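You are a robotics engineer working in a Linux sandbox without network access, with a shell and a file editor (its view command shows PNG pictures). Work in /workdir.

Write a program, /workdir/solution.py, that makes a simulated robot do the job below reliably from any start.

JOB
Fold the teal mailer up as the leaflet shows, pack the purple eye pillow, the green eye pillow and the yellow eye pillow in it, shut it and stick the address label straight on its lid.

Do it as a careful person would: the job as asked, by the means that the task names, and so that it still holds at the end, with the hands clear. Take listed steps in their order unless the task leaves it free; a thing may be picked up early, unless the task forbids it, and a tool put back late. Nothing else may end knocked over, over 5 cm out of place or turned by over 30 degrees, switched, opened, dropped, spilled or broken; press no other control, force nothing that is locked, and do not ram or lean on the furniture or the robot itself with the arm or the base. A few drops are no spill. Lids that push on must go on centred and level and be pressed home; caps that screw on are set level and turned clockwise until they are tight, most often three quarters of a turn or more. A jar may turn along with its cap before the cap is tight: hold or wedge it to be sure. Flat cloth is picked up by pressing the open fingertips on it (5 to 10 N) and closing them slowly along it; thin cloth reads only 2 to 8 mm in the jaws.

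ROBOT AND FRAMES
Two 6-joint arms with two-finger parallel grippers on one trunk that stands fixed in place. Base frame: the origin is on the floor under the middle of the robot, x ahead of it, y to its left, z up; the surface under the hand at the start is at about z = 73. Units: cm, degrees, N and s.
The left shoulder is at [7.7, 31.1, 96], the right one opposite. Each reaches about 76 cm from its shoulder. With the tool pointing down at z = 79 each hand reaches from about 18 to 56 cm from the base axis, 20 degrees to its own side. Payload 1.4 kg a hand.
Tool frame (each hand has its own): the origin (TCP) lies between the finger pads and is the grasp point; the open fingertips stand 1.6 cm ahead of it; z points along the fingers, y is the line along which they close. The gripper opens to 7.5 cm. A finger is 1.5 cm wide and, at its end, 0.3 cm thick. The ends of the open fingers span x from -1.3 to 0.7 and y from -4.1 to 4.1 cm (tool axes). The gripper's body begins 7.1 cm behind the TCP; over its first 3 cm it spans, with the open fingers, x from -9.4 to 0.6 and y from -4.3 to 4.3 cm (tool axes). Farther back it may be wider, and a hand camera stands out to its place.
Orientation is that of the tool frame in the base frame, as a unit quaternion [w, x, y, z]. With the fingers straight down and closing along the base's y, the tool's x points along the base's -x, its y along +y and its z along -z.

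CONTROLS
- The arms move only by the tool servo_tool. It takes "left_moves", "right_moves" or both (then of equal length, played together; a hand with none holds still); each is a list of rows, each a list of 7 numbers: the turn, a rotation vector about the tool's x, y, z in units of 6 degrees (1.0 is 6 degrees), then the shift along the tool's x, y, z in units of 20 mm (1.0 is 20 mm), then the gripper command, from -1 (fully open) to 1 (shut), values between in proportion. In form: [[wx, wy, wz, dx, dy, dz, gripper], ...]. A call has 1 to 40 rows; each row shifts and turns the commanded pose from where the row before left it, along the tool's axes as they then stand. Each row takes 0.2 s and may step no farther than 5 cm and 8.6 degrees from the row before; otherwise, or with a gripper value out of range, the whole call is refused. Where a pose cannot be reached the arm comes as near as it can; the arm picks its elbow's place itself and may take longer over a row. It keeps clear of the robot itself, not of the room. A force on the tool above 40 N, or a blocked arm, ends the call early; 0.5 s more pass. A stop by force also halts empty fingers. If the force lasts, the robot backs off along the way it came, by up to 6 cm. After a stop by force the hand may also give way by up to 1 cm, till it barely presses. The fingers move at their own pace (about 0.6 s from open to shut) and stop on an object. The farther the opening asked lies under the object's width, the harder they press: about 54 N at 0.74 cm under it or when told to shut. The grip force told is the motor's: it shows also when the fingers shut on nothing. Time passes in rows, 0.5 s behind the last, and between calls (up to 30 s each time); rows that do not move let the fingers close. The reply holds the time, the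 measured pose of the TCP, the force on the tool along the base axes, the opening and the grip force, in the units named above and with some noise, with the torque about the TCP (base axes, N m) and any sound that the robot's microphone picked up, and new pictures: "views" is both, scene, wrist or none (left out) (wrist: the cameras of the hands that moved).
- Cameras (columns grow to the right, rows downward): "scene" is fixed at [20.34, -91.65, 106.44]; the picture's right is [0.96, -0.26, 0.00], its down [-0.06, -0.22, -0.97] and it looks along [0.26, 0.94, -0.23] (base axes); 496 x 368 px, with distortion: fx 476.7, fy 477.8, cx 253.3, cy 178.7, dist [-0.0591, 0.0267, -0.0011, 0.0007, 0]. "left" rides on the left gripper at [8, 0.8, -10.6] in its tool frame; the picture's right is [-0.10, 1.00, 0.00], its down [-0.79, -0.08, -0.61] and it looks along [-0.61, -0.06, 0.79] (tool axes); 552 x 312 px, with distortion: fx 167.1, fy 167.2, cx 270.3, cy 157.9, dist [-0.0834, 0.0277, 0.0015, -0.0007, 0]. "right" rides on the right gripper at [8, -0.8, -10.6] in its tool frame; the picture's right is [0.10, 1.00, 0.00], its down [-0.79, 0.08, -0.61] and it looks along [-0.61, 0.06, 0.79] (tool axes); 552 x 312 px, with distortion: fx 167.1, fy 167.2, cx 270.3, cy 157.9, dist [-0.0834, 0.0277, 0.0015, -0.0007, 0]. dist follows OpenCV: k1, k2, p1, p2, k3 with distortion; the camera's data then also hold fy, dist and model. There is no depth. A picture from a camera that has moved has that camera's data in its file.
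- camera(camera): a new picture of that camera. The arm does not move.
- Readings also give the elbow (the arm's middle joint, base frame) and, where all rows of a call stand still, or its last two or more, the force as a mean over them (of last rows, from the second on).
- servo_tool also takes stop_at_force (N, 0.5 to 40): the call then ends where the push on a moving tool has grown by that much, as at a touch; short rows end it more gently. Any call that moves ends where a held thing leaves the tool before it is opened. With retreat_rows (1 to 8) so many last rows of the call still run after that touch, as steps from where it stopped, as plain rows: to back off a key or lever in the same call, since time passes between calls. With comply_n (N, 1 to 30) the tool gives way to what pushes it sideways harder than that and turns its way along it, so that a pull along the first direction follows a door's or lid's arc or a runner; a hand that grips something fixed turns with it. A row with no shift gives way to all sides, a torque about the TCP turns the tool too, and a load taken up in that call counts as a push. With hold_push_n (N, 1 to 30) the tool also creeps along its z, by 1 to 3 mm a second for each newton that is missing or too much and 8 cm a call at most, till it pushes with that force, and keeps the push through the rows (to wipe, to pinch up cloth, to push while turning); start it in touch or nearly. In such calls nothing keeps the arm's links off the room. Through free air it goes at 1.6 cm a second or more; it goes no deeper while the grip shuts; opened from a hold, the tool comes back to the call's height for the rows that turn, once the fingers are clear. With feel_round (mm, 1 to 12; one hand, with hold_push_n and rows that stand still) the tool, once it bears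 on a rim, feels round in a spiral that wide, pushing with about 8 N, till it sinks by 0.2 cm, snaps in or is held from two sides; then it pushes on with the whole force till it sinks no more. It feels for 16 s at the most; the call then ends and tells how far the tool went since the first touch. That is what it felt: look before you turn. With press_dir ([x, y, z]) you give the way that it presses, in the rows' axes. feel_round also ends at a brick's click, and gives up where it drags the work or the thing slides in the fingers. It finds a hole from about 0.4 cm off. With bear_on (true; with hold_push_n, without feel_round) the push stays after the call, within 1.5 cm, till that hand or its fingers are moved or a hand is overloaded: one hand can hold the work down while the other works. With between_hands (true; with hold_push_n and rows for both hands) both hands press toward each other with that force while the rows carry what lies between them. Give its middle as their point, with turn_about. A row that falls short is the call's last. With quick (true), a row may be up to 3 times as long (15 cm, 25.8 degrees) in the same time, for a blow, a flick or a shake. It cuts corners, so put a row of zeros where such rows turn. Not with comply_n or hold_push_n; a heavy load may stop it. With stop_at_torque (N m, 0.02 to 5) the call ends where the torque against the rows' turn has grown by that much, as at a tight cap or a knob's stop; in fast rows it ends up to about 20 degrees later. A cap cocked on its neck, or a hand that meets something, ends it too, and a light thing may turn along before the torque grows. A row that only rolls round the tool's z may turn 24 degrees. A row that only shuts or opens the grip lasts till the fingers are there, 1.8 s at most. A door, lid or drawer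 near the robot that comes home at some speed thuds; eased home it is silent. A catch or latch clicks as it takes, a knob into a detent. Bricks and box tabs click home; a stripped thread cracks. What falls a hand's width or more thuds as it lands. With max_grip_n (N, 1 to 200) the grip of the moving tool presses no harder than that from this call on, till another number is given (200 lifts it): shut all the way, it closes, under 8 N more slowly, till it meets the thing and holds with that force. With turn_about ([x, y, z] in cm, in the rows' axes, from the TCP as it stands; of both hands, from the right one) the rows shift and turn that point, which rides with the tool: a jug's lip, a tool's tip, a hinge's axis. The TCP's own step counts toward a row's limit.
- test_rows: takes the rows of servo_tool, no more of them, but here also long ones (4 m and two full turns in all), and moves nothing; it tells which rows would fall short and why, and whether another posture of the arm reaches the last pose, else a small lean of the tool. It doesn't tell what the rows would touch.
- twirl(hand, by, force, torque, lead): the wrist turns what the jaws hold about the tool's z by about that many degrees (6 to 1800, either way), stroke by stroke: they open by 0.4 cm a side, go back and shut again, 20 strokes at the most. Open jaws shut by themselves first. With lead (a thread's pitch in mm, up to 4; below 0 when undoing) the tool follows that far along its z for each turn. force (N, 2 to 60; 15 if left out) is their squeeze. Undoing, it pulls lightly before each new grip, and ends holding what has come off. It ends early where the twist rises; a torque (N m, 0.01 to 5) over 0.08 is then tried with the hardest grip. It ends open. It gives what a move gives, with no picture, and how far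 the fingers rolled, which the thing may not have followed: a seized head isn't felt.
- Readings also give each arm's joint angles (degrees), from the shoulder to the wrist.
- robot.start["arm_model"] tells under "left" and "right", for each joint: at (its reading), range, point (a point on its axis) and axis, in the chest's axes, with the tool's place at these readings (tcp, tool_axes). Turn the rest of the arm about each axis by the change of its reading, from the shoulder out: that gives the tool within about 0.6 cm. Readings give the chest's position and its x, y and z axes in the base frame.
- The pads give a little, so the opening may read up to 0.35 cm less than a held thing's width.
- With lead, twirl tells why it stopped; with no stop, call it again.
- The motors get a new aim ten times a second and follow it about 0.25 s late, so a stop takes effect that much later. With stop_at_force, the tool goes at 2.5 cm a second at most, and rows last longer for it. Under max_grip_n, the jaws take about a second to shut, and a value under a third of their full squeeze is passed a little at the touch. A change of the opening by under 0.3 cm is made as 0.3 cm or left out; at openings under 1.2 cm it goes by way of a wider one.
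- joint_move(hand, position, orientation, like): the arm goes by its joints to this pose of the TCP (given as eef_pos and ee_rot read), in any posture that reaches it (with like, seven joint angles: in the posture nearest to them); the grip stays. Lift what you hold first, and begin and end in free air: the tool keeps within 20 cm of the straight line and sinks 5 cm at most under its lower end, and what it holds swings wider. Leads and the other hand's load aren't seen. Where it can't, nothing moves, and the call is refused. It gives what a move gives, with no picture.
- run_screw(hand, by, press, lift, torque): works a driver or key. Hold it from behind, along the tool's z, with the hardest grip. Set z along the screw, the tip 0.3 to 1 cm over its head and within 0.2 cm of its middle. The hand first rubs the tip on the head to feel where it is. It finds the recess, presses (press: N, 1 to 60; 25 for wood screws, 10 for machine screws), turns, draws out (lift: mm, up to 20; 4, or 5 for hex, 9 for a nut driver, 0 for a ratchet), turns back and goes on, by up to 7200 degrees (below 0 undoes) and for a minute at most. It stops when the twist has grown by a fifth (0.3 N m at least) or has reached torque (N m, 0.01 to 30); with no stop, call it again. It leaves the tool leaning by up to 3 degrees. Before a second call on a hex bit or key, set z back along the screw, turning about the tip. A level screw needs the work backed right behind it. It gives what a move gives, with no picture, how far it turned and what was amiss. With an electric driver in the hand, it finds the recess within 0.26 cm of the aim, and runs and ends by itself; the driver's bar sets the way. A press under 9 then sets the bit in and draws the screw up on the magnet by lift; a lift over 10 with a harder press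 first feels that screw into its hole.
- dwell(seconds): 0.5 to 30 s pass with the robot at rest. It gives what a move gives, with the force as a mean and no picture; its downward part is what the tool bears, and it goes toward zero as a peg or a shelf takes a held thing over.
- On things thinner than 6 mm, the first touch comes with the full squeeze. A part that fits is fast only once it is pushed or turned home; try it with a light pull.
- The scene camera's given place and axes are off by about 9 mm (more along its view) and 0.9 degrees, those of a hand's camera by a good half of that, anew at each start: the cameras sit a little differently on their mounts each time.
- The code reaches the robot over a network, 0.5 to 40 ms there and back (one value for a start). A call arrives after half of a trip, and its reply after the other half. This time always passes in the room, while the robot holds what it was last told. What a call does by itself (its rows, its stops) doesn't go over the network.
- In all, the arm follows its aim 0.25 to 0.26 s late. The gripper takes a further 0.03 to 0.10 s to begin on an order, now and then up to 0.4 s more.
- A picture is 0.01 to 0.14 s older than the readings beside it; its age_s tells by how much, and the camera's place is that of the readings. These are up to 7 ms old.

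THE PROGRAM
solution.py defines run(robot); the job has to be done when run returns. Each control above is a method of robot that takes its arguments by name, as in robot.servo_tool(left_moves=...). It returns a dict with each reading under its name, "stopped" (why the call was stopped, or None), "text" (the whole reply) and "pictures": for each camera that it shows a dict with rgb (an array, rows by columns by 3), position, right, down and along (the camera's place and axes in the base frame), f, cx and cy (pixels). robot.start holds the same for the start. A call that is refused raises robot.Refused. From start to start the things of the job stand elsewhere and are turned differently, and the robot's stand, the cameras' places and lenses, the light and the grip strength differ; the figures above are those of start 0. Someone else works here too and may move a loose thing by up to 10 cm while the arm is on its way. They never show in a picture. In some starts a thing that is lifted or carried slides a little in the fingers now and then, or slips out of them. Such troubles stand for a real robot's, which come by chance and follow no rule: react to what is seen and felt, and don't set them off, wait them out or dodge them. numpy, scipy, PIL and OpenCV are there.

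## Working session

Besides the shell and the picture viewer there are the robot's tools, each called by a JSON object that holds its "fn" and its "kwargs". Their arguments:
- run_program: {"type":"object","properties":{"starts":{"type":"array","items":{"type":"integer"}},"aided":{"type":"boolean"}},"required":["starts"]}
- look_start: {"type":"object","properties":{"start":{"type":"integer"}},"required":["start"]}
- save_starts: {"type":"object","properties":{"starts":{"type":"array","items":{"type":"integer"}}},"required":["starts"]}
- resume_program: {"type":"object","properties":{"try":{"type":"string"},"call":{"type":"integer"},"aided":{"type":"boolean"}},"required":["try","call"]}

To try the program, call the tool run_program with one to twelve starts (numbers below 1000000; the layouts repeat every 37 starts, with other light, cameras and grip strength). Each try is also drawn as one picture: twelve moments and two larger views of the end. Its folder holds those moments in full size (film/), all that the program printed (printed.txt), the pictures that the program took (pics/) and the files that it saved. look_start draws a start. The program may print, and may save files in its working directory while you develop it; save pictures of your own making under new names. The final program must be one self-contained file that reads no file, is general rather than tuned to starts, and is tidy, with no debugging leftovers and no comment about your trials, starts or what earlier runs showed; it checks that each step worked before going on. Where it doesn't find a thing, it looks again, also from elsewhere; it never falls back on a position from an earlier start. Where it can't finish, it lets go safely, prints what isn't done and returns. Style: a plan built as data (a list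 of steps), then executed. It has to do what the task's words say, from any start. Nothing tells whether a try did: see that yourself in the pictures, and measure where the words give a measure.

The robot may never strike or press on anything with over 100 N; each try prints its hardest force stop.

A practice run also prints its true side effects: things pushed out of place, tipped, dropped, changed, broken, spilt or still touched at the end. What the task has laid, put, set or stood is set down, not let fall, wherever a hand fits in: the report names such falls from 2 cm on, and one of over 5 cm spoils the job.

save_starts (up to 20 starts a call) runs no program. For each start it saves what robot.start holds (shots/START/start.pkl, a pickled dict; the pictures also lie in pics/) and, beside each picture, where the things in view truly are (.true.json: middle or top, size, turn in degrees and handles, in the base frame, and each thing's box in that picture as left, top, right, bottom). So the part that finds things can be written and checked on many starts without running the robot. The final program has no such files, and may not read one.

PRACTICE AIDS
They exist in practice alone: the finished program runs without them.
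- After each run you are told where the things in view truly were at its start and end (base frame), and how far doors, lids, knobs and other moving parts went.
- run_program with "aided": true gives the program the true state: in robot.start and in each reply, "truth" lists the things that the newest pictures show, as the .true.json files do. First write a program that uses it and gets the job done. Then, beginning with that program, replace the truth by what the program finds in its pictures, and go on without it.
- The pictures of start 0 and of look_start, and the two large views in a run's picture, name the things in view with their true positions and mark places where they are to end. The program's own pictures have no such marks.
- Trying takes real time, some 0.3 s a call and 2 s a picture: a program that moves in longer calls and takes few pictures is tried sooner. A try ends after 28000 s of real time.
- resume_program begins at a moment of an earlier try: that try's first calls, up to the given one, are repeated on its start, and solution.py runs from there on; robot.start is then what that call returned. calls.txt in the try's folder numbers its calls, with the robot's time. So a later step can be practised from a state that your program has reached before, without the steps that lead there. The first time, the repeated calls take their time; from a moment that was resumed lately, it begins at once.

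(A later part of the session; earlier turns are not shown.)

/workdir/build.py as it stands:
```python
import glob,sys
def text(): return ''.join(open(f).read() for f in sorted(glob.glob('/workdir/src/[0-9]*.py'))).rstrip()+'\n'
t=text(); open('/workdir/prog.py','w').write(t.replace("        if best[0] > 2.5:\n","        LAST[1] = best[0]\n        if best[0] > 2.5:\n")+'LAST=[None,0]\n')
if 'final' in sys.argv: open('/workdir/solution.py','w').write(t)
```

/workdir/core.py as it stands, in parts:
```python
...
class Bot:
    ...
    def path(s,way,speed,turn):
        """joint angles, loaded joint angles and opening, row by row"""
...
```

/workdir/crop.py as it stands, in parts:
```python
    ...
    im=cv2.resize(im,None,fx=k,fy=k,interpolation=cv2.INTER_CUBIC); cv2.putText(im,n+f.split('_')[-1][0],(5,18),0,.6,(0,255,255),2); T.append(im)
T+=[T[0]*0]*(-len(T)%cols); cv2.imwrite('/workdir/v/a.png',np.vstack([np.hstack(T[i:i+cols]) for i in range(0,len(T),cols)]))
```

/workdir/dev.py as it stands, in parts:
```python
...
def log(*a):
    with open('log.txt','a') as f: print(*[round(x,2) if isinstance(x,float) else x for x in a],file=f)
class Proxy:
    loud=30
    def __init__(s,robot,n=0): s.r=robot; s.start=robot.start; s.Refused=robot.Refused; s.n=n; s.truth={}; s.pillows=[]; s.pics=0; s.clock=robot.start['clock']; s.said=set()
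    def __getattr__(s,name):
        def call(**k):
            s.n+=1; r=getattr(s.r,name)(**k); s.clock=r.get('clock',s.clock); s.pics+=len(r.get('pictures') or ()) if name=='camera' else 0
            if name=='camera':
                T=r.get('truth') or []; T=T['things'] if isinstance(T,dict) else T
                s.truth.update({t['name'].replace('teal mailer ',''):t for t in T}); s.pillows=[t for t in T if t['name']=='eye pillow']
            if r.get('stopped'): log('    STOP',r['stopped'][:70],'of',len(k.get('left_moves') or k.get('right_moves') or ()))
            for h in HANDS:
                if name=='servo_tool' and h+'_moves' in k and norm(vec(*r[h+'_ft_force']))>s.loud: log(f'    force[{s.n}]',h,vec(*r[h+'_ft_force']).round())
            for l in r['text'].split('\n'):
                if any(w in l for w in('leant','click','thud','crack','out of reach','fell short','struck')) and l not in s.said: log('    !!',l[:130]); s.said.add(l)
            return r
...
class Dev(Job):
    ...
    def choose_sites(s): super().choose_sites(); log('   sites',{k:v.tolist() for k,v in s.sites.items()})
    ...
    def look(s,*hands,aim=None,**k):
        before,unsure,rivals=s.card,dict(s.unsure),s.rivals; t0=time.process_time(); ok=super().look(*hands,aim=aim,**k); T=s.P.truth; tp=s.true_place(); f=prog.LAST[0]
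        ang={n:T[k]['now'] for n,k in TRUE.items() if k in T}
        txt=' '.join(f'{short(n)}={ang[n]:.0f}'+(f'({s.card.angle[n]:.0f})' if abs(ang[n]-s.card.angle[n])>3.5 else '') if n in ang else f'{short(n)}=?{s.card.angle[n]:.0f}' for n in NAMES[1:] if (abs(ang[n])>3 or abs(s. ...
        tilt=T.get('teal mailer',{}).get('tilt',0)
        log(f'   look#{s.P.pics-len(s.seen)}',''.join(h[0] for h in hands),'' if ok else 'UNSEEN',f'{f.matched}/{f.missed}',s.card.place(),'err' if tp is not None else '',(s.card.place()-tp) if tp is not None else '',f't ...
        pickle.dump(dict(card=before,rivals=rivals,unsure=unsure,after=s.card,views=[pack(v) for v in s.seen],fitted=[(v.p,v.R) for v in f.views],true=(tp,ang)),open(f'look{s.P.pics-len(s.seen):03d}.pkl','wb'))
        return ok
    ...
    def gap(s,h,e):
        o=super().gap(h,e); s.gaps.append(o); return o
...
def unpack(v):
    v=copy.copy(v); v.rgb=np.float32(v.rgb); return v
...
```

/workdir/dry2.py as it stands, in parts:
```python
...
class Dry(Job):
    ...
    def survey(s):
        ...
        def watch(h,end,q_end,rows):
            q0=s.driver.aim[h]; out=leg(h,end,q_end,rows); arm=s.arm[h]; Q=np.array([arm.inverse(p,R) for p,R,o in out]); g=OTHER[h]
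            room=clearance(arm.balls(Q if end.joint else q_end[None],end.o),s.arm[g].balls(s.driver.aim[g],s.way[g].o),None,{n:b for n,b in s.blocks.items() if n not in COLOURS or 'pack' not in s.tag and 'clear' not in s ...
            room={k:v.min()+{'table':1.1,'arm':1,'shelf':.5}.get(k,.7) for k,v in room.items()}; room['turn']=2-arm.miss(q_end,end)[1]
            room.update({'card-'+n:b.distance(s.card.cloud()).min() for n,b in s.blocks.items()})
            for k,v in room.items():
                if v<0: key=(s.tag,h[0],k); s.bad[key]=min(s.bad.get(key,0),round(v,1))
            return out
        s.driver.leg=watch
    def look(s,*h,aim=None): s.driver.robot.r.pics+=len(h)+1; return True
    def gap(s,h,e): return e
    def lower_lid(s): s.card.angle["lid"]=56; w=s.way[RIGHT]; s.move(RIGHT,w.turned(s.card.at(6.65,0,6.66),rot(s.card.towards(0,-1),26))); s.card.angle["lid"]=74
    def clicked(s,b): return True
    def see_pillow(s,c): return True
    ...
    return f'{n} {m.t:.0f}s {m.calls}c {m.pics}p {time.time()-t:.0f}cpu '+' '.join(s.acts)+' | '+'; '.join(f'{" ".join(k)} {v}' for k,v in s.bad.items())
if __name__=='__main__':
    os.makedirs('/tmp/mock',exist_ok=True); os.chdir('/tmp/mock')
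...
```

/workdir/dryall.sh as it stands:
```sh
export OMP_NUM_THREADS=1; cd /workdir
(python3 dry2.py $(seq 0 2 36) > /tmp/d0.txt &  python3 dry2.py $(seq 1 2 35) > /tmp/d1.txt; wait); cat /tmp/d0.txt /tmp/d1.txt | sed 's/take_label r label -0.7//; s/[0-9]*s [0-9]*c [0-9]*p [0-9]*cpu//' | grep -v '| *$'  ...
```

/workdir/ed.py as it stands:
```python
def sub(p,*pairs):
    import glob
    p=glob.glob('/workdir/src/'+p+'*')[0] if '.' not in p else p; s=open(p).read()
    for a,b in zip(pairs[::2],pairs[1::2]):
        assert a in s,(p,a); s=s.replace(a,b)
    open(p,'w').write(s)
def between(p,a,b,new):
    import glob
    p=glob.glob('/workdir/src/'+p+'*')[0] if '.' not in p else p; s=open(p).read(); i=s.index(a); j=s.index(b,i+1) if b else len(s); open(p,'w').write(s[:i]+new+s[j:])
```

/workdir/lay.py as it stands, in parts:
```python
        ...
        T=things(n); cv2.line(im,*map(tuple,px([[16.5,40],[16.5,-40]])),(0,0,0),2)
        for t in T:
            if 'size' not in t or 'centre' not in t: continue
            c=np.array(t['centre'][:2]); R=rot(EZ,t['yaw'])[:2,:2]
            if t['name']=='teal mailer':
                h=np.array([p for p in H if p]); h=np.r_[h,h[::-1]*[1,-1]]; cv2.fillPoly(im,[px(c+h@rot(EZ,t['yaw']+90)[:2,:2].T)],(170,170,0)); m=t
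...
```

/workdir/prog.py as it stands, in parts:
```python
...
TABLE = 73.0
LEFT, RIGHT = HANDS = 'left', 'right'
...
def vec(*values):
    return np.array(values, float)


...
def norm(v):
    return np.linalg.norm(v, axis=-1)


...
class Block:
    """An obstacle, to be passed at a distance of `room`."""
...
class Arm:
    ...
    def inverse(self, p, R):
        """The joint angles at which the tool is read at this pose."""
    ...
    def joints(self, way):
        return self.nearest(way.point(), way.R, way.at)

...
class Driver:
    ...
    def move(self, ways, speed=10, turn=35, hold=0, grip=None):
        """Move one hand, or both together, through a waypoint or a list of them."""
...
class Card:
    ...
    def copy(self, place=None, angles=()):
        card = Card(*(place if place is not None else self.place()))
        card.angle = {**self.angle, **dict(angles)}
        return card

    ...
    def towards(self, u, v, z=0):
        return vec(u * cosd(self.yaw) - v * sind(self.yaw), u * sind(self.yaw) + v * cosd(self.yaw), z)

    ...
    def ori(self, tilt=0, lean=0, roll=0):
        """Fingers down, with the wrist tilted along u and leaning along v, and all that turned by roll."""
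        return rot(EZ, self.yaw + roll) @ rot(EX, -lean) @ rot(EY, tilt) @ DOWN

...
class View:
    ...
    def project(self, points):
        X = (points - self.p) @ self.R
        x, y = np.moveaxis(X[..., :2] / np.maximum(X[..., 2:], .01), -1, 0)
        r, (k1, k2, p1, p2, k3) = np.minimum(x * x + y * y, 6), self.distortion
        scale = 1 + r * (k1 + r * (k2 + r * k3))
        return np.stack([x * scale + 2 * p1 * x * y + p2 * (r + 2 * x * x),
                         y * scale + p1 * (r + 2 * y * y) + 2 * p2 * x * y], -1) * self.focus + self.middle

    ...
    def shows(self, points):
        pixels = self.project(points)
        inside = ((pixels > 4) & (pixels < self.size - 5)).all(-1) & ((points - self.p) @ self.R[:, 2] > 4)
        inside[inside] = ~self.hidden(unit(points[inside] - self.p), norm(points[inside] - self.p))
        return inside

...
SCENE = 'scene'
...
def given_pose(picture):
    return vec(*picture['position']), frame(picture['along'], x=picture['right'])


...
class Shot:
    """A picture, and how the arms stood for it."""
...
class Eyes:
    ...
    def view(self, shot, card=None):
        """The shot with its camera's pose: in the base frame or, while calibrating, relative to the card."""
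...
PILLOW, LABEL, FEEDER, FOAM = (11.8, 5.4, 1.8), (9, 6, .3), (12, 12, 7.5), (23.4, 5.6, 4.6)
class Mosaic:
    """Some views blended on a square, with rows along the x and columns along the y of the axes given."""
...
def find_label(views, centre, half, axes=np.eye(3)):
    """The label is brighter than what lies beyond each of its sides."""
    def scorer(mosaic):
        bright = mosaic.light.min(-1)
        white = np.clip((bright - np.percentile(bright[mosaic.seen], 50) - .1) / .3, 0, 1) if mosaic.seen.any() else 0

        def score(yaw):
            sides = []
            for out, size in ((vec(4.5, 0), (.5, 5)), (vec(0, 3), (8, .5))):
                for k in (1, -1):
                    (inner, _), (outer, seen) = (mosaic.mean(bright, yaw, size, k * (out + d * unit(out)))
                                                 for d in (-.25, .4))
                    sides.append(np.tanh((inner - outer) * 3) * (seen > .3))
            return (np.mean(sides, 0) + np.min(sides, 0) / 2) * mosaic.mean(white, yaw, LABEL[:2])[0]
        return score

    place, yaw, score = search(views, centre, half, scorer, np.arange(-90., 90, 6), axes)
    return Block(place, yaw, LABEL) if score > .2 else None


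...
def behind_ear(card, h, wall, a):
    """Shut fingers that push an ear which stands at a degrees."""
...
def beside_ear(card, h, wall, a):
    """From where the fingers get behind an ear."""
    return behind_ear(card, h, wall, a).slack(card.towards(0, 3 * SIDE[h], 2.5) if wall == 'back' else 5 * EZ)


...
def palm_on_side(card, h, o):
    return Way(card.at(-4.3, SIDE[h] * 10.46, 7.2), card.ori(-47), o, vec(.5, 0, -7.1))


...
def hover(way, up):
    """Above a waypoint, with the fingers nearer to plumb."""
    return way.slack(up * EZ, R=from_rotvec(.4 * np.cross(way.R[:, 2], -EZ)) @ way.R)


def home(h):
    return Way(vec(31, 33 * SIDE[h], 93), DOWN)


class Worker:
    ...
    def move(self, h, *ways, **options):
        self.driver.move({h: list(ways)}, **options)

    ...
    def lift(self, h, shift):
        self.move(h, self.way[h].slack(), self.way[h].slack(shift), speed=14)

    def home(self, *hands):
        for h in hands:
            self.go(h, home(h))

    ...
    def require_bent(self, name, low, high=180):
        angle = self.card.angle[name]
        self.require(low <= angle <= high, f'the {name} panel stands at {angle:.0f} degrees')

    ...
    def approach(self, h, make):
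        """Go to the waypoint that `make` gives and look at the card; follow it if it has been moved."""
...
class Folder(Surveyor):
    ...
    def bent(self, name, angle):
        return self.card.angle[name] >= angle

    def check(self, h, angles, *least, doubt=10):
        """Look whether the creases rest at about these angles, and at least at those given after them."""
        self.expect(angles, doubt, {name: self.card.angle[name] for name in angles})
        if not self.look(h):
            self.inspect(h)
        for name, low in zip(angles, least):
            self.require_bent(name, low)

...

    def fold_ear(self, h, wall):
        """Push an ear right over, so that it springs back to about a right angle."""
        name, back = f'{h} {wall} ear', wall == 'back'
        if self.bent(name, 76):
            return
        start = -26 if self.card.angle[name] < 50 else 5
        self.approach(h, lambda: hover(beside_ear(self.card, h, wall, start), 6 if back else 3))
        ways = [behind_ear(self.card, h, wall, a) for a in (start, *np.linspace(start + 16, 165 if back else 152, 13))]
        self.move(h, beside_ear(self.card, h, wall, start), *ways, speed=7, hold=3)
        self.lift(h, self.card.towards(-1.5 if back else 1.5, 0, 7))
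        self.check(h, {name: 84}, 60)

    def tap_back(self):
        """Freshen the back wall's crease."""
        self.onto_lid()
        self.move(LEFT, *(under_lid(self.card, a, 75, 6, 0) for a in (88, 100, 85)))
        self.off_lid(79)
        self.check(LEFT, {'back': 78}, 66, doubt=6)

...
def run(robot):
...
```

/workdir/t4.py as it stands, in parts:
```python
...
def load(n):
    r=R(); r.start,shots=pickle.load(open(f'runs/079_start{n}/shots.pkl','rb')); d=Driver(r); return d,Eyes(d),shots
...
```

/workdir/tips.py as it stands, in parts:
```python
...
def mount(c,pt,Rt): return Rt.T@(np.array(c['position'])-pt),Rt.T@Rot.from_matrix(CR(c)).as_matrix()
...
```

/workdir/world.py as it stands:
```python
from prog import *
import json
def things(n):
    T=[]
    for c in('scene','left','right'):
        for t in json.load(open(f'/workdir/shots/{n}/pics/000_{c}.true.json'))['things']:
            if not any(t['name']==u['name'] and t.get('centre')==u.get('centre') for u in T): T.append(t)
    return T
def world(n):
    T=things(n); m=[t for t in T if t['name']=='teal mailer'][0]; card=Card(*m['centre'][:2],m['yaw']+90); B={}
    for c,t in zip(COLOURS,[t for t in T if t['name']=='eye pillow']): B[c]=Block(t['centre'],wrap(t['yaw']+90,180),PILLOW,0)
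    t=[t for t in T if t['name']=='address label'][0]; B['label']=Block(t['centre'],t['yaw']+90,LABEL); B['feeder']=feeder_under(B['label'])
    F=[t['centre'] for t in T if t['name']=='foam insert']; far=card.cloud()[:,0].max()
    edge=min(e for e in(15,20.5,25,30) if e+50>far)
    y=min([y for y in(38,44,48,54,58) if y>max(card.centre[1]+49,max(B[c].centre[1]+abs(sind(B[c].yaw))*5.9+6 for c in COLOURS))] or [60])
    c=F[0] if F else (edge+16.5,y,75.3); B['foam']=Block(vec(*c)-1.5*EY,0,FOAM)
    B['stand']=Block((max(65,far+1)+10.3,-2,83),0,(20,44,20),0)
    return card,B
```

View /workdir/runs/105_start14/film.png

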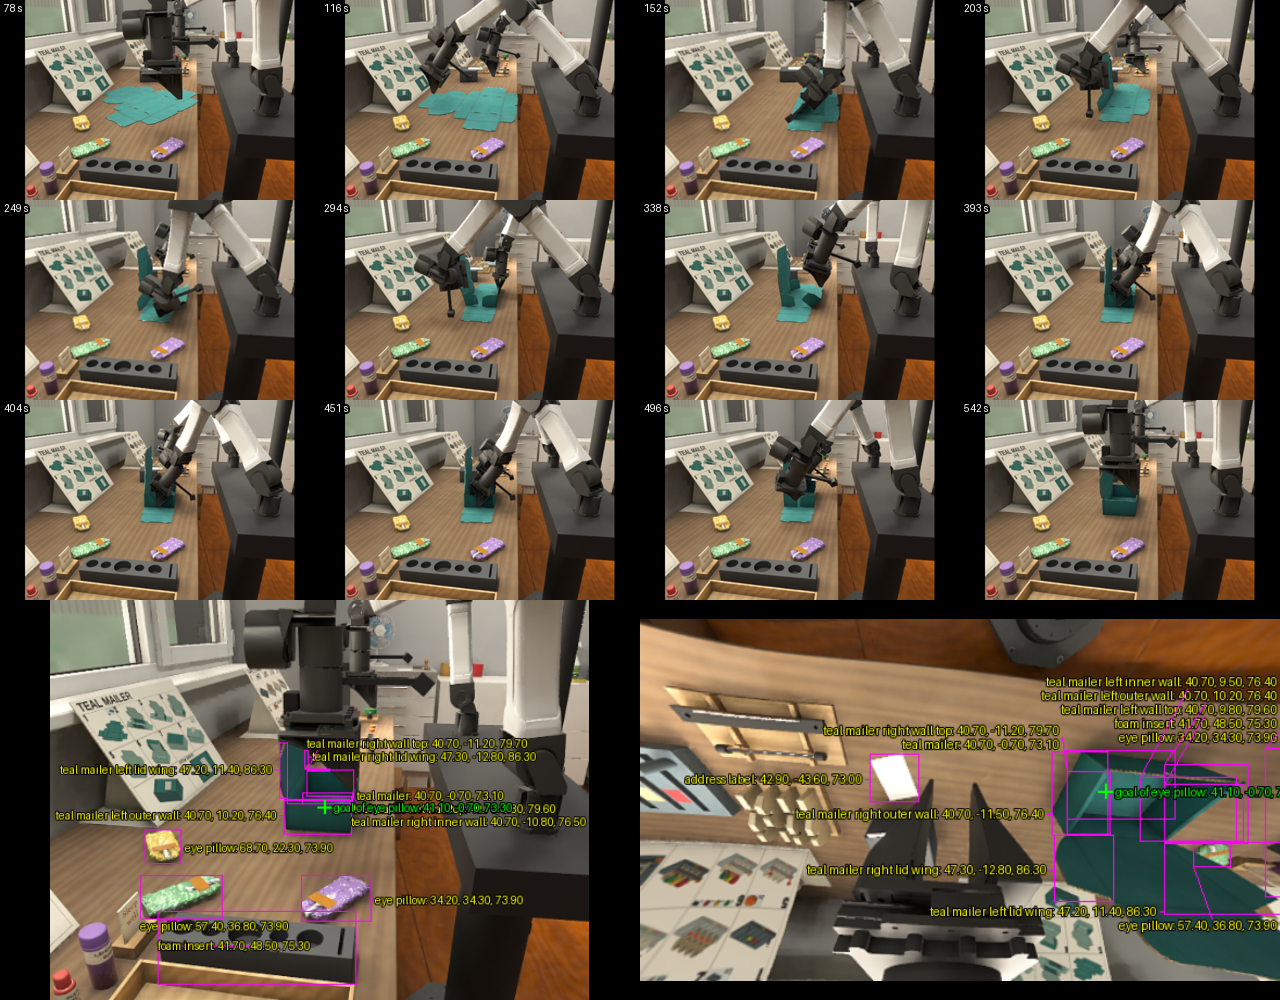

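```bash
cd /workdir; cat > labtrack.py <<'E'
import sys,pickle,glob; sys.path.insert(0,'/workdir')
from dev import *
d=sys.argv[1]; c=vec(*map(float,sys.argv[2:5])); T=[]
for f in sorted(glob.glob(f'/workdir/runs/{d}/look*.pkl')):
    for v in pickle.load(open(f,'rb'))['views']:
        v=unpack(v)
        if v.shows(c[None])[0] and norm(v.p-c)<45:
            x,y=v.project(c[None])[0]; r=int(12*v.focus[0]/norm(v.p-c)); im=cv2.getRectSubPix(v.rgb,(2*r,2*r),(float(x),float(y))); im=cv2.resize(np.uint8(np.clip(im,0,255))[...,::-1],(150,150)); cv2.putText(im,f[-7:-4],(3,14),0,.5,(0,255,255),1); T.append(im)
T+=[T[0]*0]*(-len(T)%8); cv2.imwrite('/workdir/v/a.png',np.vstack([np.hstack(T[i:i+8]) for i in range(0,len(T),8)]))
E
python3 labtrack.py 105_start14 48 -42.5 78
```

```text
(no output)
```

View /workdir/v/a.png

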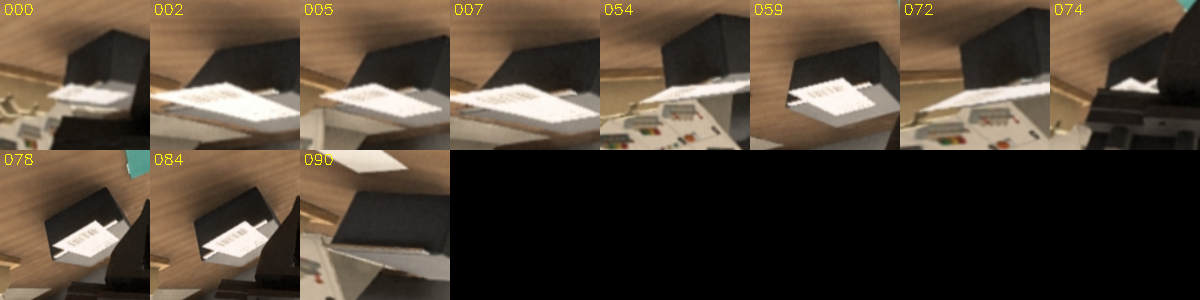

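```bash
cd /workdir; cat > e1.py <<'E'
from ed import *
sub('6','return Block(place, yaw, LABEL) if score > .2 else None','return Block(place, yaw, LABEL, 2.5) if score > .2 else None')
sub('world.py',"t['yaw']+90,LABEL)","t['yaw']+90,LABEL,2.5)")
between('8b','    def fold_ear','    def tap_back','''    def fold_ear(self, h, wall):
        """Push an ear right over, so that it springs back to about a right angle."""
        name, back = f'{h} {wall} ear', wall == 'back'
        for _ in range(3):
            if self.bent(name, 76):
                return
            start = -26 if self.card.angle[name] < 50 else 5
            self.approach(h, lambda: hover(beside_ear(self.card, h, wall, start), 6 if back else 3))
            angles = start, *np.linspace(start + 16, 165 if back else 152, 13)
            self.move(h, beside_ear(self.card, h, wall, start), *(behind_ear(self.card, h, wall, a) for a in angles),
                      speed=7, hold=3)
            self.lift(h, self.card.towards(-1.5 if back else 1.5, 0, 7))
            self.check(h, {name: 84})
        self.require_bent(name, 68)

''')
sub('7a','card.ori(-47), o, vec(.5, 0, -7.1))','card.ori(-50.5), o, vec(.5, 0, -7.1))')
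sub('dry2.py','def look(s,*h,aim=None)','def look(s,*h,**k)',"room={k:v.min()+{'table':1.1,'arm':1,'shelf':.5}.get(k,.7)","room={k:v.min()+{'table':1.1,'arm':1,'shelf':.5,'label':1}.get(k,.7)",
"    def gap(s,h,e): return e\n","    def gap(s,h,e): return e\n    def choose_sites(s): super().choose_sites(); s.acts.append(' '.join('%d,%d,%d'%tuple(s.sites[k]) for k in ('flat',RIGHT)))\n")
sub('dryall.sh',"sed 's/take_label r label -0.7//;","sed 's/take_label r label -[0-9.]*//;")
sub('dev.py',"            if r.get('stopped'): log(","""                for t in T:
                    if t['name'] in('address label','foam insert') and 'centre' in t:
                        if norm(vec(*t['centre'])-s.was.setdefault(t['name'],t['centre']))>.5: log('    MOVED',t['name'],s.was[t['name']],t['centre']); s.was[t['name']]=t['centre']
            if r.get('stopped'): log(""","s.said=set()\n    def __getattr__","s.said=set(); s.was={}\n    def __getattr__")
E
PYTHONPATH=. python3 e1.py && python3 build.py; time sh dryall.sh; cat /tmp/d0.txt /tmp/d1.txt | sed 's/[0-9]*s [0-9]*c [0-9]*p [0-9]*cpu//; s/|.*//' | sort -n | cut -c1-110
```

```text
2  35,-4,0 41,0,0 [41 22]>[46 34]90 [56 19]>[54 34]90 ([0, 0], np.float64(0.2)) ([0, 0], np.float64(0.2)) | fold_wing r r label 0; off_wing r r label 0; 
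  TROUBLE pack g the left hand cannot reach
8  32,0,8 39,12,0 [38 41]>[37 42]0 [52 29]>[48 46]90 drag[22 42] drag[30 40] [39 38]>[35 26]90 ([0, -45], np.float64(0.2)) ([0, 0], np.float64(0.2)) | fold_wing r r label -0.5; off_wing r r label -0.5; 
  TROUBLE pack p the purple pillow cannot be gripped
18  37,0,0 39,8,0 [32 33]>[35 42]90 [44 34]>[44 42]90 [63 30]>[53 36]90 ([0, -45], np.float64(0.2)) ([0, 0], np.float64(0.2)) | fold_wing r r label 0; 
26  34,-6,8 39,-8,0 [33 18]>[37 26]0 [62 10]>[35 26]90 ([0, -45], np.float64(0.2)) ([0, 0], np.float64(0.2)) | prise l l card-green -0.2; prise l l card-yellow -0.2; raise_back r card-green -0.4; raise_back r card-yellow -0.2; raise_back l card-green -0.4; raise_back l card-yellow -0.2; raise_back l
1  37,0,0 39,6,0 [28 29]>[37 46]0 [66 41]>[35 32]90 ([0, -45], np.float64(0.2)) ([0, 0], np.float64(0.2)) | fold_wing r r label -0.7; off_wing r r label -0.5; 
5  35,0,0 41,2,0 [60 21]>[52 36]90 ([0, 0], np.float64(0.2)) ([0, 0], np.float64(0.2)) | fold_wing r r label -0.3; off_wing r r label -0.5; 
7  32,0,8 39,4,0 [41 33]>[40 42]90 ([0, -45], np.float64(0.2)) ([0, 0], np.float64(0.2)) | fold_wing r r label -0.7; off_wing r r label -0.5; 
13  37,-2,0 39,0,0 [28 24]>[44 36]90 [44 24]>[35 36]90 [57 20]>[53 34]90 ([0, -45], np.float64(0.2)) ([0, 0], np.float64(0.2)) | clear_pillows l card-yellow -0.1; take_label r turn -4.3; 
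17  32,-6,8 39,4,-8 [23 20]>[50 36]90 [34 23]>[56 22]90 drag[46 11] ([0, -45], np.float64(0.2)) ([0, 0], np.float64(0.2)) | prise l l card-yellow -0.2; prise l l yellow -0.3; raise_back r card-yellow -0.8; raise_back l card-yellow -0.8; raise_back l yellow -0.4; carry_by_lid l card-yellow -0.2; home
23  35,-4,0 39,-8,0 [65 11]>[37 22]0 ([0, -45], np.float64(0.2)) ([0, 0], np.float64(0.2)) | prise l l card-yellow -0.2; raise_back r card-yellow -0.3; raise_back l card-yellow -0.3; clamp_front l turn -2.8; 
27  32,0,8 41,4,0 ([0, -45], np.float64(0.2)) ([0, 0], np.float64(0.2)) | fold_wing r r label -0.2; 
  TROUBLE pack g the left hand cannot reach
  TROUBLE pack p the purple pillow cannot be gripped
0  35,-4,0 39,0,0 [33 30]>[35 32]90 [45 27]>[44 30]0 [62 17]>[54 40]90 drag[35 32] ([0, -45], np.float64(0.2))
1  37,0,0 39,6,0 [28 29]>[37 46]0 [66 41]>[35 32]90 ([0, -45], np.float64(0.2)) ([0, 0], np.float64(0.2)) 
2  35,-4,0 41,0,0 [41 22]>[46 34]90 [56 19]>[54 34]90 ([0, 0], np.float64(0.2)) ([0, 0], np.float64(0.2)) 
3  35,-4,0 41,-4,-8 [26 18]>[50 32]0 [56 21]>[56 40]0 ([0, -45], np.float64(0.2)) ([0, 0], np.float64(0.2)) 
4  37,-2,0 41,2,0 [44 32]>[46 36]90 ([0, -45], np.float64(0.2)) ([0, 0], np.float64(0.2)) 
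5  35,0,0 41,2,0 [60 21]>[52 36]90 ([0, 0], np.float64(0.2)) ([0, 0], np.float64(0.2)) 
6  37,-2,0 41,2,0 [60 18]>[53 34]90 
7  32,0,8 39,4,0 [41 33]>[40 42]90 ([0, -45], np.float64(0.2)) ([0, 0], np.float64(0.2)) 
8  32,0,8 39,12,0 [38 41]>[37 42]0 [52 29]>[48 46]90 drag[22 42] drag[30 40] [39 38]>[35 26]90 ([0, -45], np.f
9  37,-2,0 41,-4,0 [31 27]>[37 36]0 [47 26]>[48 30]90 [63 20]>[58 32]0 [48 30]>[35 22]90 ([0, -45], np.float64
10  37,0,0 41,10,0 [32 34]>[35 42]90 [47 35]>[44 40]0 drag[35 42] ([0, 0], np.float64(0.2)) ([0, 0], np.float6
11  35,0,0 41,8,0 [39 34]>[41 46]90 ([0, -45], np.float64(0.2)) ([0, 0], np.float64(0.2)) 
12  35,-4,0 41,-8,0 [32 20]>[37 32]0 [50 23]>[48 32]90 drag[65 18] ([0, -45], np.float64(0.2)) ([0, 0], np.flo
13  37,-2,0 39,0,0 [28 24]>[44 36]90 [44 24]>[35 36]90 [57 20]>[53 34]90 ([0, -45], np.float64(0.2)) ([0, 0], 
14  37,-2,0 41,-2,0 [69 22]>[35 24]90 ([0, -45], np.float64(0.2)) ([0, 0], np.float64(0.2)) 
15  37,-2,0 41,8,0 [37 35]>[37 38]0 [51 31]>[53 34]90 [65 28]>[35 22]90 ([0, 0], np.float64(0.2)) ([0, 0], np.
16  32,0,8 39,-2,0 [25 26]>[48 40]90 [39 28]>[40 36]90 [54 24]>[58 38]0 drag[48 40] drag[43 33] drag[42 32] dr
17  32,-6,8 39,4,-8 [23 20]>[50 36]90 [34 23]>[56 22]90 drag[46 11] ([0, -45], np.float64(0.2)) ([0, 0], np.fl
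18  37,0,0 39,8,0 [32 33]>[35 42]90 [44 34]>[44 42]90 [63 30]>[53 36]90 ([0, -45], np.float64(0.2)) ([0, 0], n
19  37,0,0 41,0,0 [37 23]>[35 42]90 [52 21]>[56 38]90 ([0, -45], np.float64(0.2)) ([0, 0], np.float64(0.2)) 
20  32,6,8 39,12,-8 [35 36]>[37 42]0 [44 21]>[48 46]90 drag[22 36] ([0, -45], np.float64(0.2)) ([0, 0], np.flo
21  37,0,0 41,8,0 [33 37]>[37 42]0 [48 39]>[48 42]90 drag[65 21] ([0, 0], np.float64(0.2)) ([0, 0], np.float64
22  32,0,8 39,-2,0 [27 26]>[50 42]0 [45 31]>[37 32]0 [49 16]>[58 24]0 ([0, -45], np.float64(0.2)) ([0, 0], np.
23  35,-4,0 39,-8,0 [65 11]>[37 22]0 ([0, -45], np.float64(0.2)) ([0, 0], np.float64(0.2)) 
24  37,-2,0 41,0,0 [50 23]>[46 34]90 ([0, -45], np.float64(0.2)) ([0, 0], np.float64(0.2)) 
25  34,-6,8 39,0,0 [27 22]>[37 32]0 [38 18]>[50 34]0 ([0, -45], np.float64(0.2)) ([0, 0], np.float64(0.2)) 
26  34,-6,8 39,-8,0 [33 18]>[37 26]0 [62 10]>[35 26]90 ([0, -45], np.float64(0.2)) ([0, 0], np.float64(0.2)) 
27  32,0,8 41,4,0 ([0, -45], np.float64(0.2)) ([0, 0], np.float64(0.2)) 
28  35,-4,0 41,-8,0 [33 27]>[35 30]90 [56 15]>[56 32]90 ([0, -45], np.float64(0.2)) ([0, 0], np.float64(0.2)) 
29  32,0,8 39,0,0 [42 24]>[37 32]0 ([0, -45], np.float64(0.2)) ([0, 0], np.float64(0.2)) 
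30  35,0,0 39,4,-8 [41 34]>[37 44]0 [61 28]>[48 36]90 ([0, -45], np.float64(0.2)) ([0, 0], np.float64(0.2)) 
31  37,0,0 41,0,0 ([0, -45], np.float64(0.2)) ([0, 0], np.float64(0.2)) 
32  32,0,8 41,6,-8 ([0, -45], np.float64(0.2)) ([0, 0], np.float64(0.2)) 
33  35,0,0 39,6,0 ([0, 0], np.float64(0.2)) ([0, 0], np.float64(0.2)) 
34  37,-2,0 41,-4,0 [62 26]>[54 34]90 ([0, -45], np.float64(0.2)) ([0, 0], np.float64(0.2)) 
35  37,0,0 41,0,0 [44 32]>[37 34]0 ([0, -45], np.float64(0.2)) ([0, 0], np.float64(0.2)) 
36  32,0,8 41,4,0 [27 29]>[48 38]0 [39 28]>[35 36]90 [55 23]>[56 46]0 ([0, -45], np.float64(0.2)) ([0, 0], np.
real	3m35.837s
user	6m55.912s
sys	0m2.673s
```

```bash
cd /workdir; cat src/5_eyes.py; sed -n 1,95p src/4_sight.py; ls runs/097_start16/pics | head -30 | tr '\n' ' '; cat runs/097_start16/pics/004_left.json 2>/dev/null | head -c 600
```

```text
# ---------------------------------------------------------------- the cameras

SCENE = 'scene'
UNKNOWNS = {'card': slice(0, 3), LEFT: slice(3, 33), RIGHT: slice(33, 63), SCENE: slice(63, 69)}
MOUNT_SPREAD = np.repeat([.5, .35], 3)
PRIOR = np.r_[3, 3, 6, ERROR_SPREAD, MOUNT_SPREAD, ERROR_SPREAD, MOUNT_SPREAD, [.8] * 3, [.7] * 3]
WOBBLE = {LEFT: pose_spread(.1, .28), RIGHT: pose_spread(.1, .28), SCENE: pose_spread(.02, .02)}


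def given_pose(picture):
    return vec(*picture['position']), frame(picture['along'], x=picture['right'])


def pose_change(start, end):
    return np.r_[end[0] - start[0], np.degrees(to_rotvec(end[1] @ start[1].T))]


class Shot:
    """A picture, and how the arms stood for it."""

    def __init__(self, driver, camera, picture):
        self.camera, self.picture = camera, picture
        self.stand = {h: (driver.q(h), driver.opening(h)) for h in HANDS}


class Eyes:
    """Knows where the cameras truly are. It learns that, and the errors of the arms, from shots of the flat card."""

    def __init__(self, driver):
        self.driver, self.mount = driver, {}
        for h in HANDS:
            (p, R), (eye, axes) = driver.reading(h), given_pose(driver.robot.start['pictures'][h])
            self.mount[h] = (eye - p) @ R, R.T @ axes
        self.reset()

    def reset(self):
        self.errors, self.covariance = np.zeros(len(PRIOR)), np.diag(PRIOR ** 2)

    def shoot(self, camera):
        return Shot(self.driver, camera, self.driver.robot.camera(camera=camera)['pictures'][camera])

    def pose(self, shot, errors):
        e = errors[UNKNOWNS[shot.camera]]
        if shot.camera == SCENE:
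            (p, R), (offset, turn) = given_pose(shot.picture), (ZERO, np.eye(3))
        else:
            p, R = self.driver.arm[shot.camera].true(shot.stand[shot.camera][0], e[:-6])
            offset, turn = self.mount[shot.camera]
        return p + R @ (offset + e[-6:-3]), R @ from_rotvec(np.radians(e[-3:])) @ turn

    def pose_to_card(self, shot, errors, card):
        """The camera's pose with the card's own error moved over to it."""
        (p, R), back = self.pose(shot, errors), rot(EZ, -errors[2])
        return card.centre + back @ (p - card.centre - vec(*errors[:2], 0)), back @ R

    def slopes(self, shot, pose):
        """A pose that depends on the errors, and its derivatives."""
        now, H = pose(self.errors), np.zeros((6, len(PRIOR)))
        for i in np.r_[UNKNOWNS['card'], UNKNOWNS[shot.camera]]:
            H[:, i] = pose_change(now, pose(self.errors + .01 * np.eye(len(PRIOR))[i])) * 100
        return now, H

    def view(self, shot, card=None):
        """The shot with its camera's pose: in the base frame or, while calibrating, relative to the card."""
        now, H = self.slopes(shot, lambda e: self.pose_to_card(shot, e, card) if card else self.pose(shot, e))
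        balls = []
        for h, (q, opening) in shot.stand.items():
            balls.append(self.driver.arm[h].balls(q, opening)[:2])
            if h == shot.camera:
                p, R = self.driver.arm[h].true(q)
                centres = (balls[-1][0] - p) @ R - self.mount[h][0] - self.errors[UNKNOWNS[h]][-6:-3]
                balls[-1] = now[0] + centres @ self.mount[h][1] @ now[1].T, balls[-1][1]
        balls = [np.concatenate(column) for column in zip(*balls)]
        stretched = 1 if shot.camera == SCENE else ramp(shot.stand[shot.camera][0][2], 25, 12, 55, 1)
        return View(shot.picture, *now, H @ self.covariance @ H.T + stretched * WOBBLE[shot.camera], balls)

    def measure(self, shot, card):
        """Where a shot was taken from, going by the card's edges, and how much that tells; None if none are seen."""
        fit = Fit(card, [self.view(shot, card)], card_spread(.001, .001))
        told = fit.information[-6:, -6:]
        told = np.linalg.solve(np.eye(6) + told @ WOBBLE[shot.camera], told)
        return (shot, (fit.views[0].p, fit.views[0].R), told) if fit.matched > 25 and fit.share > .6 else None

    def solve(self, measures, card, rounds):
        """Update the errors from these measures; gives how far each of them is off, in squared spreads."""
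        for _ in range(rounds):
            told_all, pull, misses = np.diag(PRIOR ** -2), -self.errors / PRIOR ** 2, []
            for shot, seen, told in measures:
                now, H = self.slopes(shot, lambda e: self.pose_to_card(shot, e, card))
                miss = pose_change(now, seen)
                misses.append(miss @ told @ miss)
                weight = 1 / max(1, misses[-1] / 20) ** 2 if rounds > 1 else 1
                told_all, pull = told_all + weight * H.T @ told @ H, pull + weight * H.T @ told @ miss
            self.covariance = np.linalg.inv(told_all)
            self.errors = self.errors + self.covariance @ pull
        for h in HANDS:
            self.driver.recalibrate(h, self.errors[UNKNOWNS[h]][:-6])
        return vec(*misses)

    def calibrate(self, shots, card):
        """Gives the card's place and, for each shot, whether it agrees with the others."""
        self.reset()
        measures = []
        for shot in shots:
            measures += filter(None, [self.measure(shot, card)])
            self.solve(measures, card, 1)
        self.solve(measures, card, 3)
        measures = list(filter(None, (self.measure(shot, card) for shot in shots)))
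        agreeing = [m[0] for m, miss in zip(measures, self.solve(measures, card, 3)) if miss < 30]
        card, self.errors[:3] = card.copy(card.place() + self.errors[:3]), 0
        known = self.covariance[:, :3]
        self.covariance = self.covariance - known @ np.linalg.solve(known[:3], known.T)
        return card, [shot in agreeing for shot in shots]


# ---------------------------------------------------------------- seeing the mailer

def sample(image, pixels):
    x, y = np.float32(np.moveaxis(pixels, -1, 0))
    return cv2.remap(image, x, y, cv2.INTER_LINEAR, borderMode=cv2.BORDER_REPLICATE)


def tealness(rgb):
    return (np.minimum(rgb[..., 1], 1.15 * rgb[..., 2]) - rgb[..., 0]) / (rgb.mean(-1) + 15)


def pose_spread(shift, turn):
    return np.diag(np.repeat([shift, turn], 3) ** 2.)


class View:
    """A picture, its camera's pose, the covariance of that pose and the balls of the robot that may hide things."""

    def __init__(self, picture, p, R, covariance, balls):
        self.rgb = cv2.GaussianBlur(np.float32(picture['rgb']), (0, 0), .5)
        self.focus, self.middle = vec(picture['f'], picture['fy']), vec(picture['cx'], picture['cy'])
        self.distortion, self.size = vec(*picture['dist']), vec(*self.rgb.shape[1::-1])
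        self.p, self.R, self.covariance, self.balls = p, R, covariance, balls
        self.coarse = None

    def moved(self, error):
        view = copy.copy(self)
        view.p, view.R = self.p + error[:3], from_rotvec(np.radians(error[3:])) @ self.R
        view.coarse = None
        return view

    def project(self, points):
        X = (points - self.p) @ self.R
        x, y = np.moveaxis(X[..., :2] / np.maximum(X[..., 2:], .01), -1, 0)
        r, (k1, k2, p1, p2, k3) = np.minimum(x * x + y * y, 6), self.distortion
        scale = 1 + r * (k1 + r * (k2 + r * k3))
        return np.stack([x * scale + 2 * p1 * x * y + p2 * (r + 2 * x * x),
                         y * scale + p1 * (r + 2 * y * y) + 2 * p2 * x * y], -1) * self.focus + self.middle

    def rays(self, pixels):
        plane = (np.reshape(pixels, (-1, 1, 2)) - self.middle) / self.focus
        plane = cv2.undistortPointsIter(plane, np.eye(3), self.distortion, None, None, (3, 40, 1e-9))[:, 0]
        return unit(np.c_[plane, np.ones(len(plane))]) @ self.R.T

    def hidden(self, rays, distance):
        """Whether the robot stands in these rays before that distance."""
        centres, radii, distance = self.balls[0] - self.p, self.balls[1] + .4, np.reshape(distance, (-1, 1))
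        along = rays @ centres.T
        near = (along > 0) & (norm(centres) ** 2 - along ** 2 < radii ** 2) & (norm(centres) > radii + 2.5)
        at_shelf = self.p + rays * np.maximum((83.4 - self.p[2]) / np.minimum(rays[:, 2:], -1e-3), 0)
        return (near & (along - radii < distance)).any(1) | (at_shelf[:, 0] < 17.5) & (abs(at_shelf[:, 1]) < 42)

    def shows(self, points):
        pixels = self.project(points)
        inside = ((pixels > 4) & (pixels < self.size - 5)).all(-1) & ((points - self.p) @ self.R[:, 2] > 4)
        inside[inside] = ~self.hidden(unit(points[inside] - self.p), norm(points[inside] - self.p))
        return inside

    def evidence(self):
        """A coarse fan of rays, each with +1 if it shows teal, -1 if it shows something else, 0 if unknown."""
        if self.coarse is None:
            step = 3 if self.focus[0] > 250 else 4
            pixels = np.mgrid[2:self.size[0] - 2:step, 2:self.size[1] - 2:step].transpose(1, 2, 0)
            rgb, rays = sample(self.rgb, pixels).reshape(-1, 3), self.rays(pixels)
            vote = np.clip((tealness(rgb) - .14) / .12, -1, 1)
            vote[(rgb.min(1) > 235) | (rgb.max(1) < 14) | self.hidden(rays, 999) & (vote < .99)] = 0
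            self.coarse = rays[vote != 0], vote[vote != 0]
        return self.coarse


def pierced(corners, eye, rays):
    """For each ray from the eye, which of the panels it passes through."""
    spokes = corners - eye
    fences = np.cross(spokes, np.roll(spokes, -1, 1))
    fences *= np.sign((fences.sum(1) * spokes.mean(1)).sum(-1))[:, None, None]
    inside = np.float32(fences.reshape(-1, 3)) @ np.float32(rays.T) >= 0
    return inside.reshape(len(corners), 8, -1).all(1).T


def depth(corners, normals, eye, rays):
    """How far each ray runs to the card, and the panel that it meets."""
    reach = ((corners[:, 0] - eye) * normals).sum(1) / (rays @ normals.T + 1e-9)
    reach = np.where(pierced(corners, eye, rays), reach, np.inf)
    return reach.min(1), reach.argmin(1)


class Cover:
    """Scores how well a card covers what is teal around a place, and nothing else."""

    def __init__(self, views, around, radius):
        self.fans = []
        for view in views:
            rays, votes = view.evidence()
            near = norm(np.cross(rays, around - view.p)) < radius
            self.fans.append((view.p, rays[near], votes[near]))
000_left.json 000_left.png 000_right.json 000_right.png 000_scene.json 000_scene.png 003_scene.json 003_scene.png 004_left.json 004_left.png 005_right.json 005_right.png 007_left.json 007_left.png 010_left.json 010_left.png 012_left.json 012_left.png 014_left.json 014_left.png 017_left.json 017_left.png 019_left.json 019_left.png 023_left.json 023_left.png 026_left.json 026_left.png 028_left.json 028_left.png {"position": [22.99, 33.61, 103.47], "right": [0.0962, 0.9954, 0.0001], "down": [0.7849, -0.076, 0.615], "along": [0.6122, -0.0591, -0.7885], "f": 167.1, "cx": 270.3, "cy": 157.9, "fy": 167.2, "dist": [-0.0834, 0.0277, 0.0015,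 -0.0007, 0], "model": "radial", "age_s": 0.036}
```

```bash
cd /workdir; cat > sv.py <<'E'
"""survey views of a run; sv.py cols scale run... draws top-down mosaics"""
import sys,json; sys.path.insert(0,'/workdir')
from dev import *
from PIL import Image
def survey_views(d):
    st=sorted(glob.glob(f'/workdir/runs/{d}/state*.pkl'))[1]; D=pickle.load(open(st,'rb'))[0]; n=int(st[-8:-4]); eyes=D['eyes']; V=[]
    for f in sorted(glob.glob(f'/workdir/runs/{d}/pics/*.png')):
        i,c=os.path.basename(f)[:-4].split('_')
        if not 0<int(i)<=n: continue
        pic=json.load(open(f[:-3]+'json')); pic['rgb']=np.array(Image.open(f).convert('RGB')); s=Shot.__new__(Shot); s.camera,s.picture=c,pic
        s.stand={h:(eyes.driver.arm[h].joints(home(h)),7.5) for h in HANDS}
        if c!=SCENE:
            e,A=given_pose(pic); R=A@eyes.mount[c][1].T; s.stand[c]=(eyes.driver.arm[c].inverse(e-R@eyes.mount[c][0],R),7.5)
        V.append(eyes.view(s))
    return V,D
def top(V,D,c=(50,35),half=35,step=.18,z=TABLE):
    m=Mosaic(V,vec(*c,z),half,step); im=np.uint8(np.clip(np.exp(m.light)-10,0,255))[::-1,::-1,::-1].copy()
    px=lambda p:(int((c[1]+half-p[1])/step),int((c[0]+half-p[0])/step))
    for n,b in D['blocks'].items(): cv2.polylines(im,[np.array([px(b.centre+b.R@(b.half*k)) for k in((1,1,0),(1,-1,0),(-1,-1,0),(-1,1,0))])],True,(0,255,255),1)
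    for x in range(20,90,10): cv2.putText(im,str(x),(0,px((x,0))[1]),0,.35,(0,0,255))
    for y in range(-60,80,10): cv2.putText(im,str(y),(px((0,y))[0],im.shape[0]-3),0,.35,(0,0,255))
    return im
if __name__=='__main__':
    cols=int(sys.argv[1]); T=[]
    for d in sys.argv[2:]:
        im=top(*survey_views(d.replace('_','_start'))); cv2.putText(im,d,(20,14),0,.5,(255,0,255),2); T.append(im)
    T+=[T[0]*0]*(-len(T)%cols); cv2.imwrite('/workdir/v/a.png',np.vstack([np.hstack(T[i:i+cols]) for i in range(0,len(T),cols)]))
E
python3 sv.py 4 097_3 097_4 097_7 097_9 097_10 097_11 097_13 097_14 097_16 097_17 091_5 091_12
```

```text
(no output)
```

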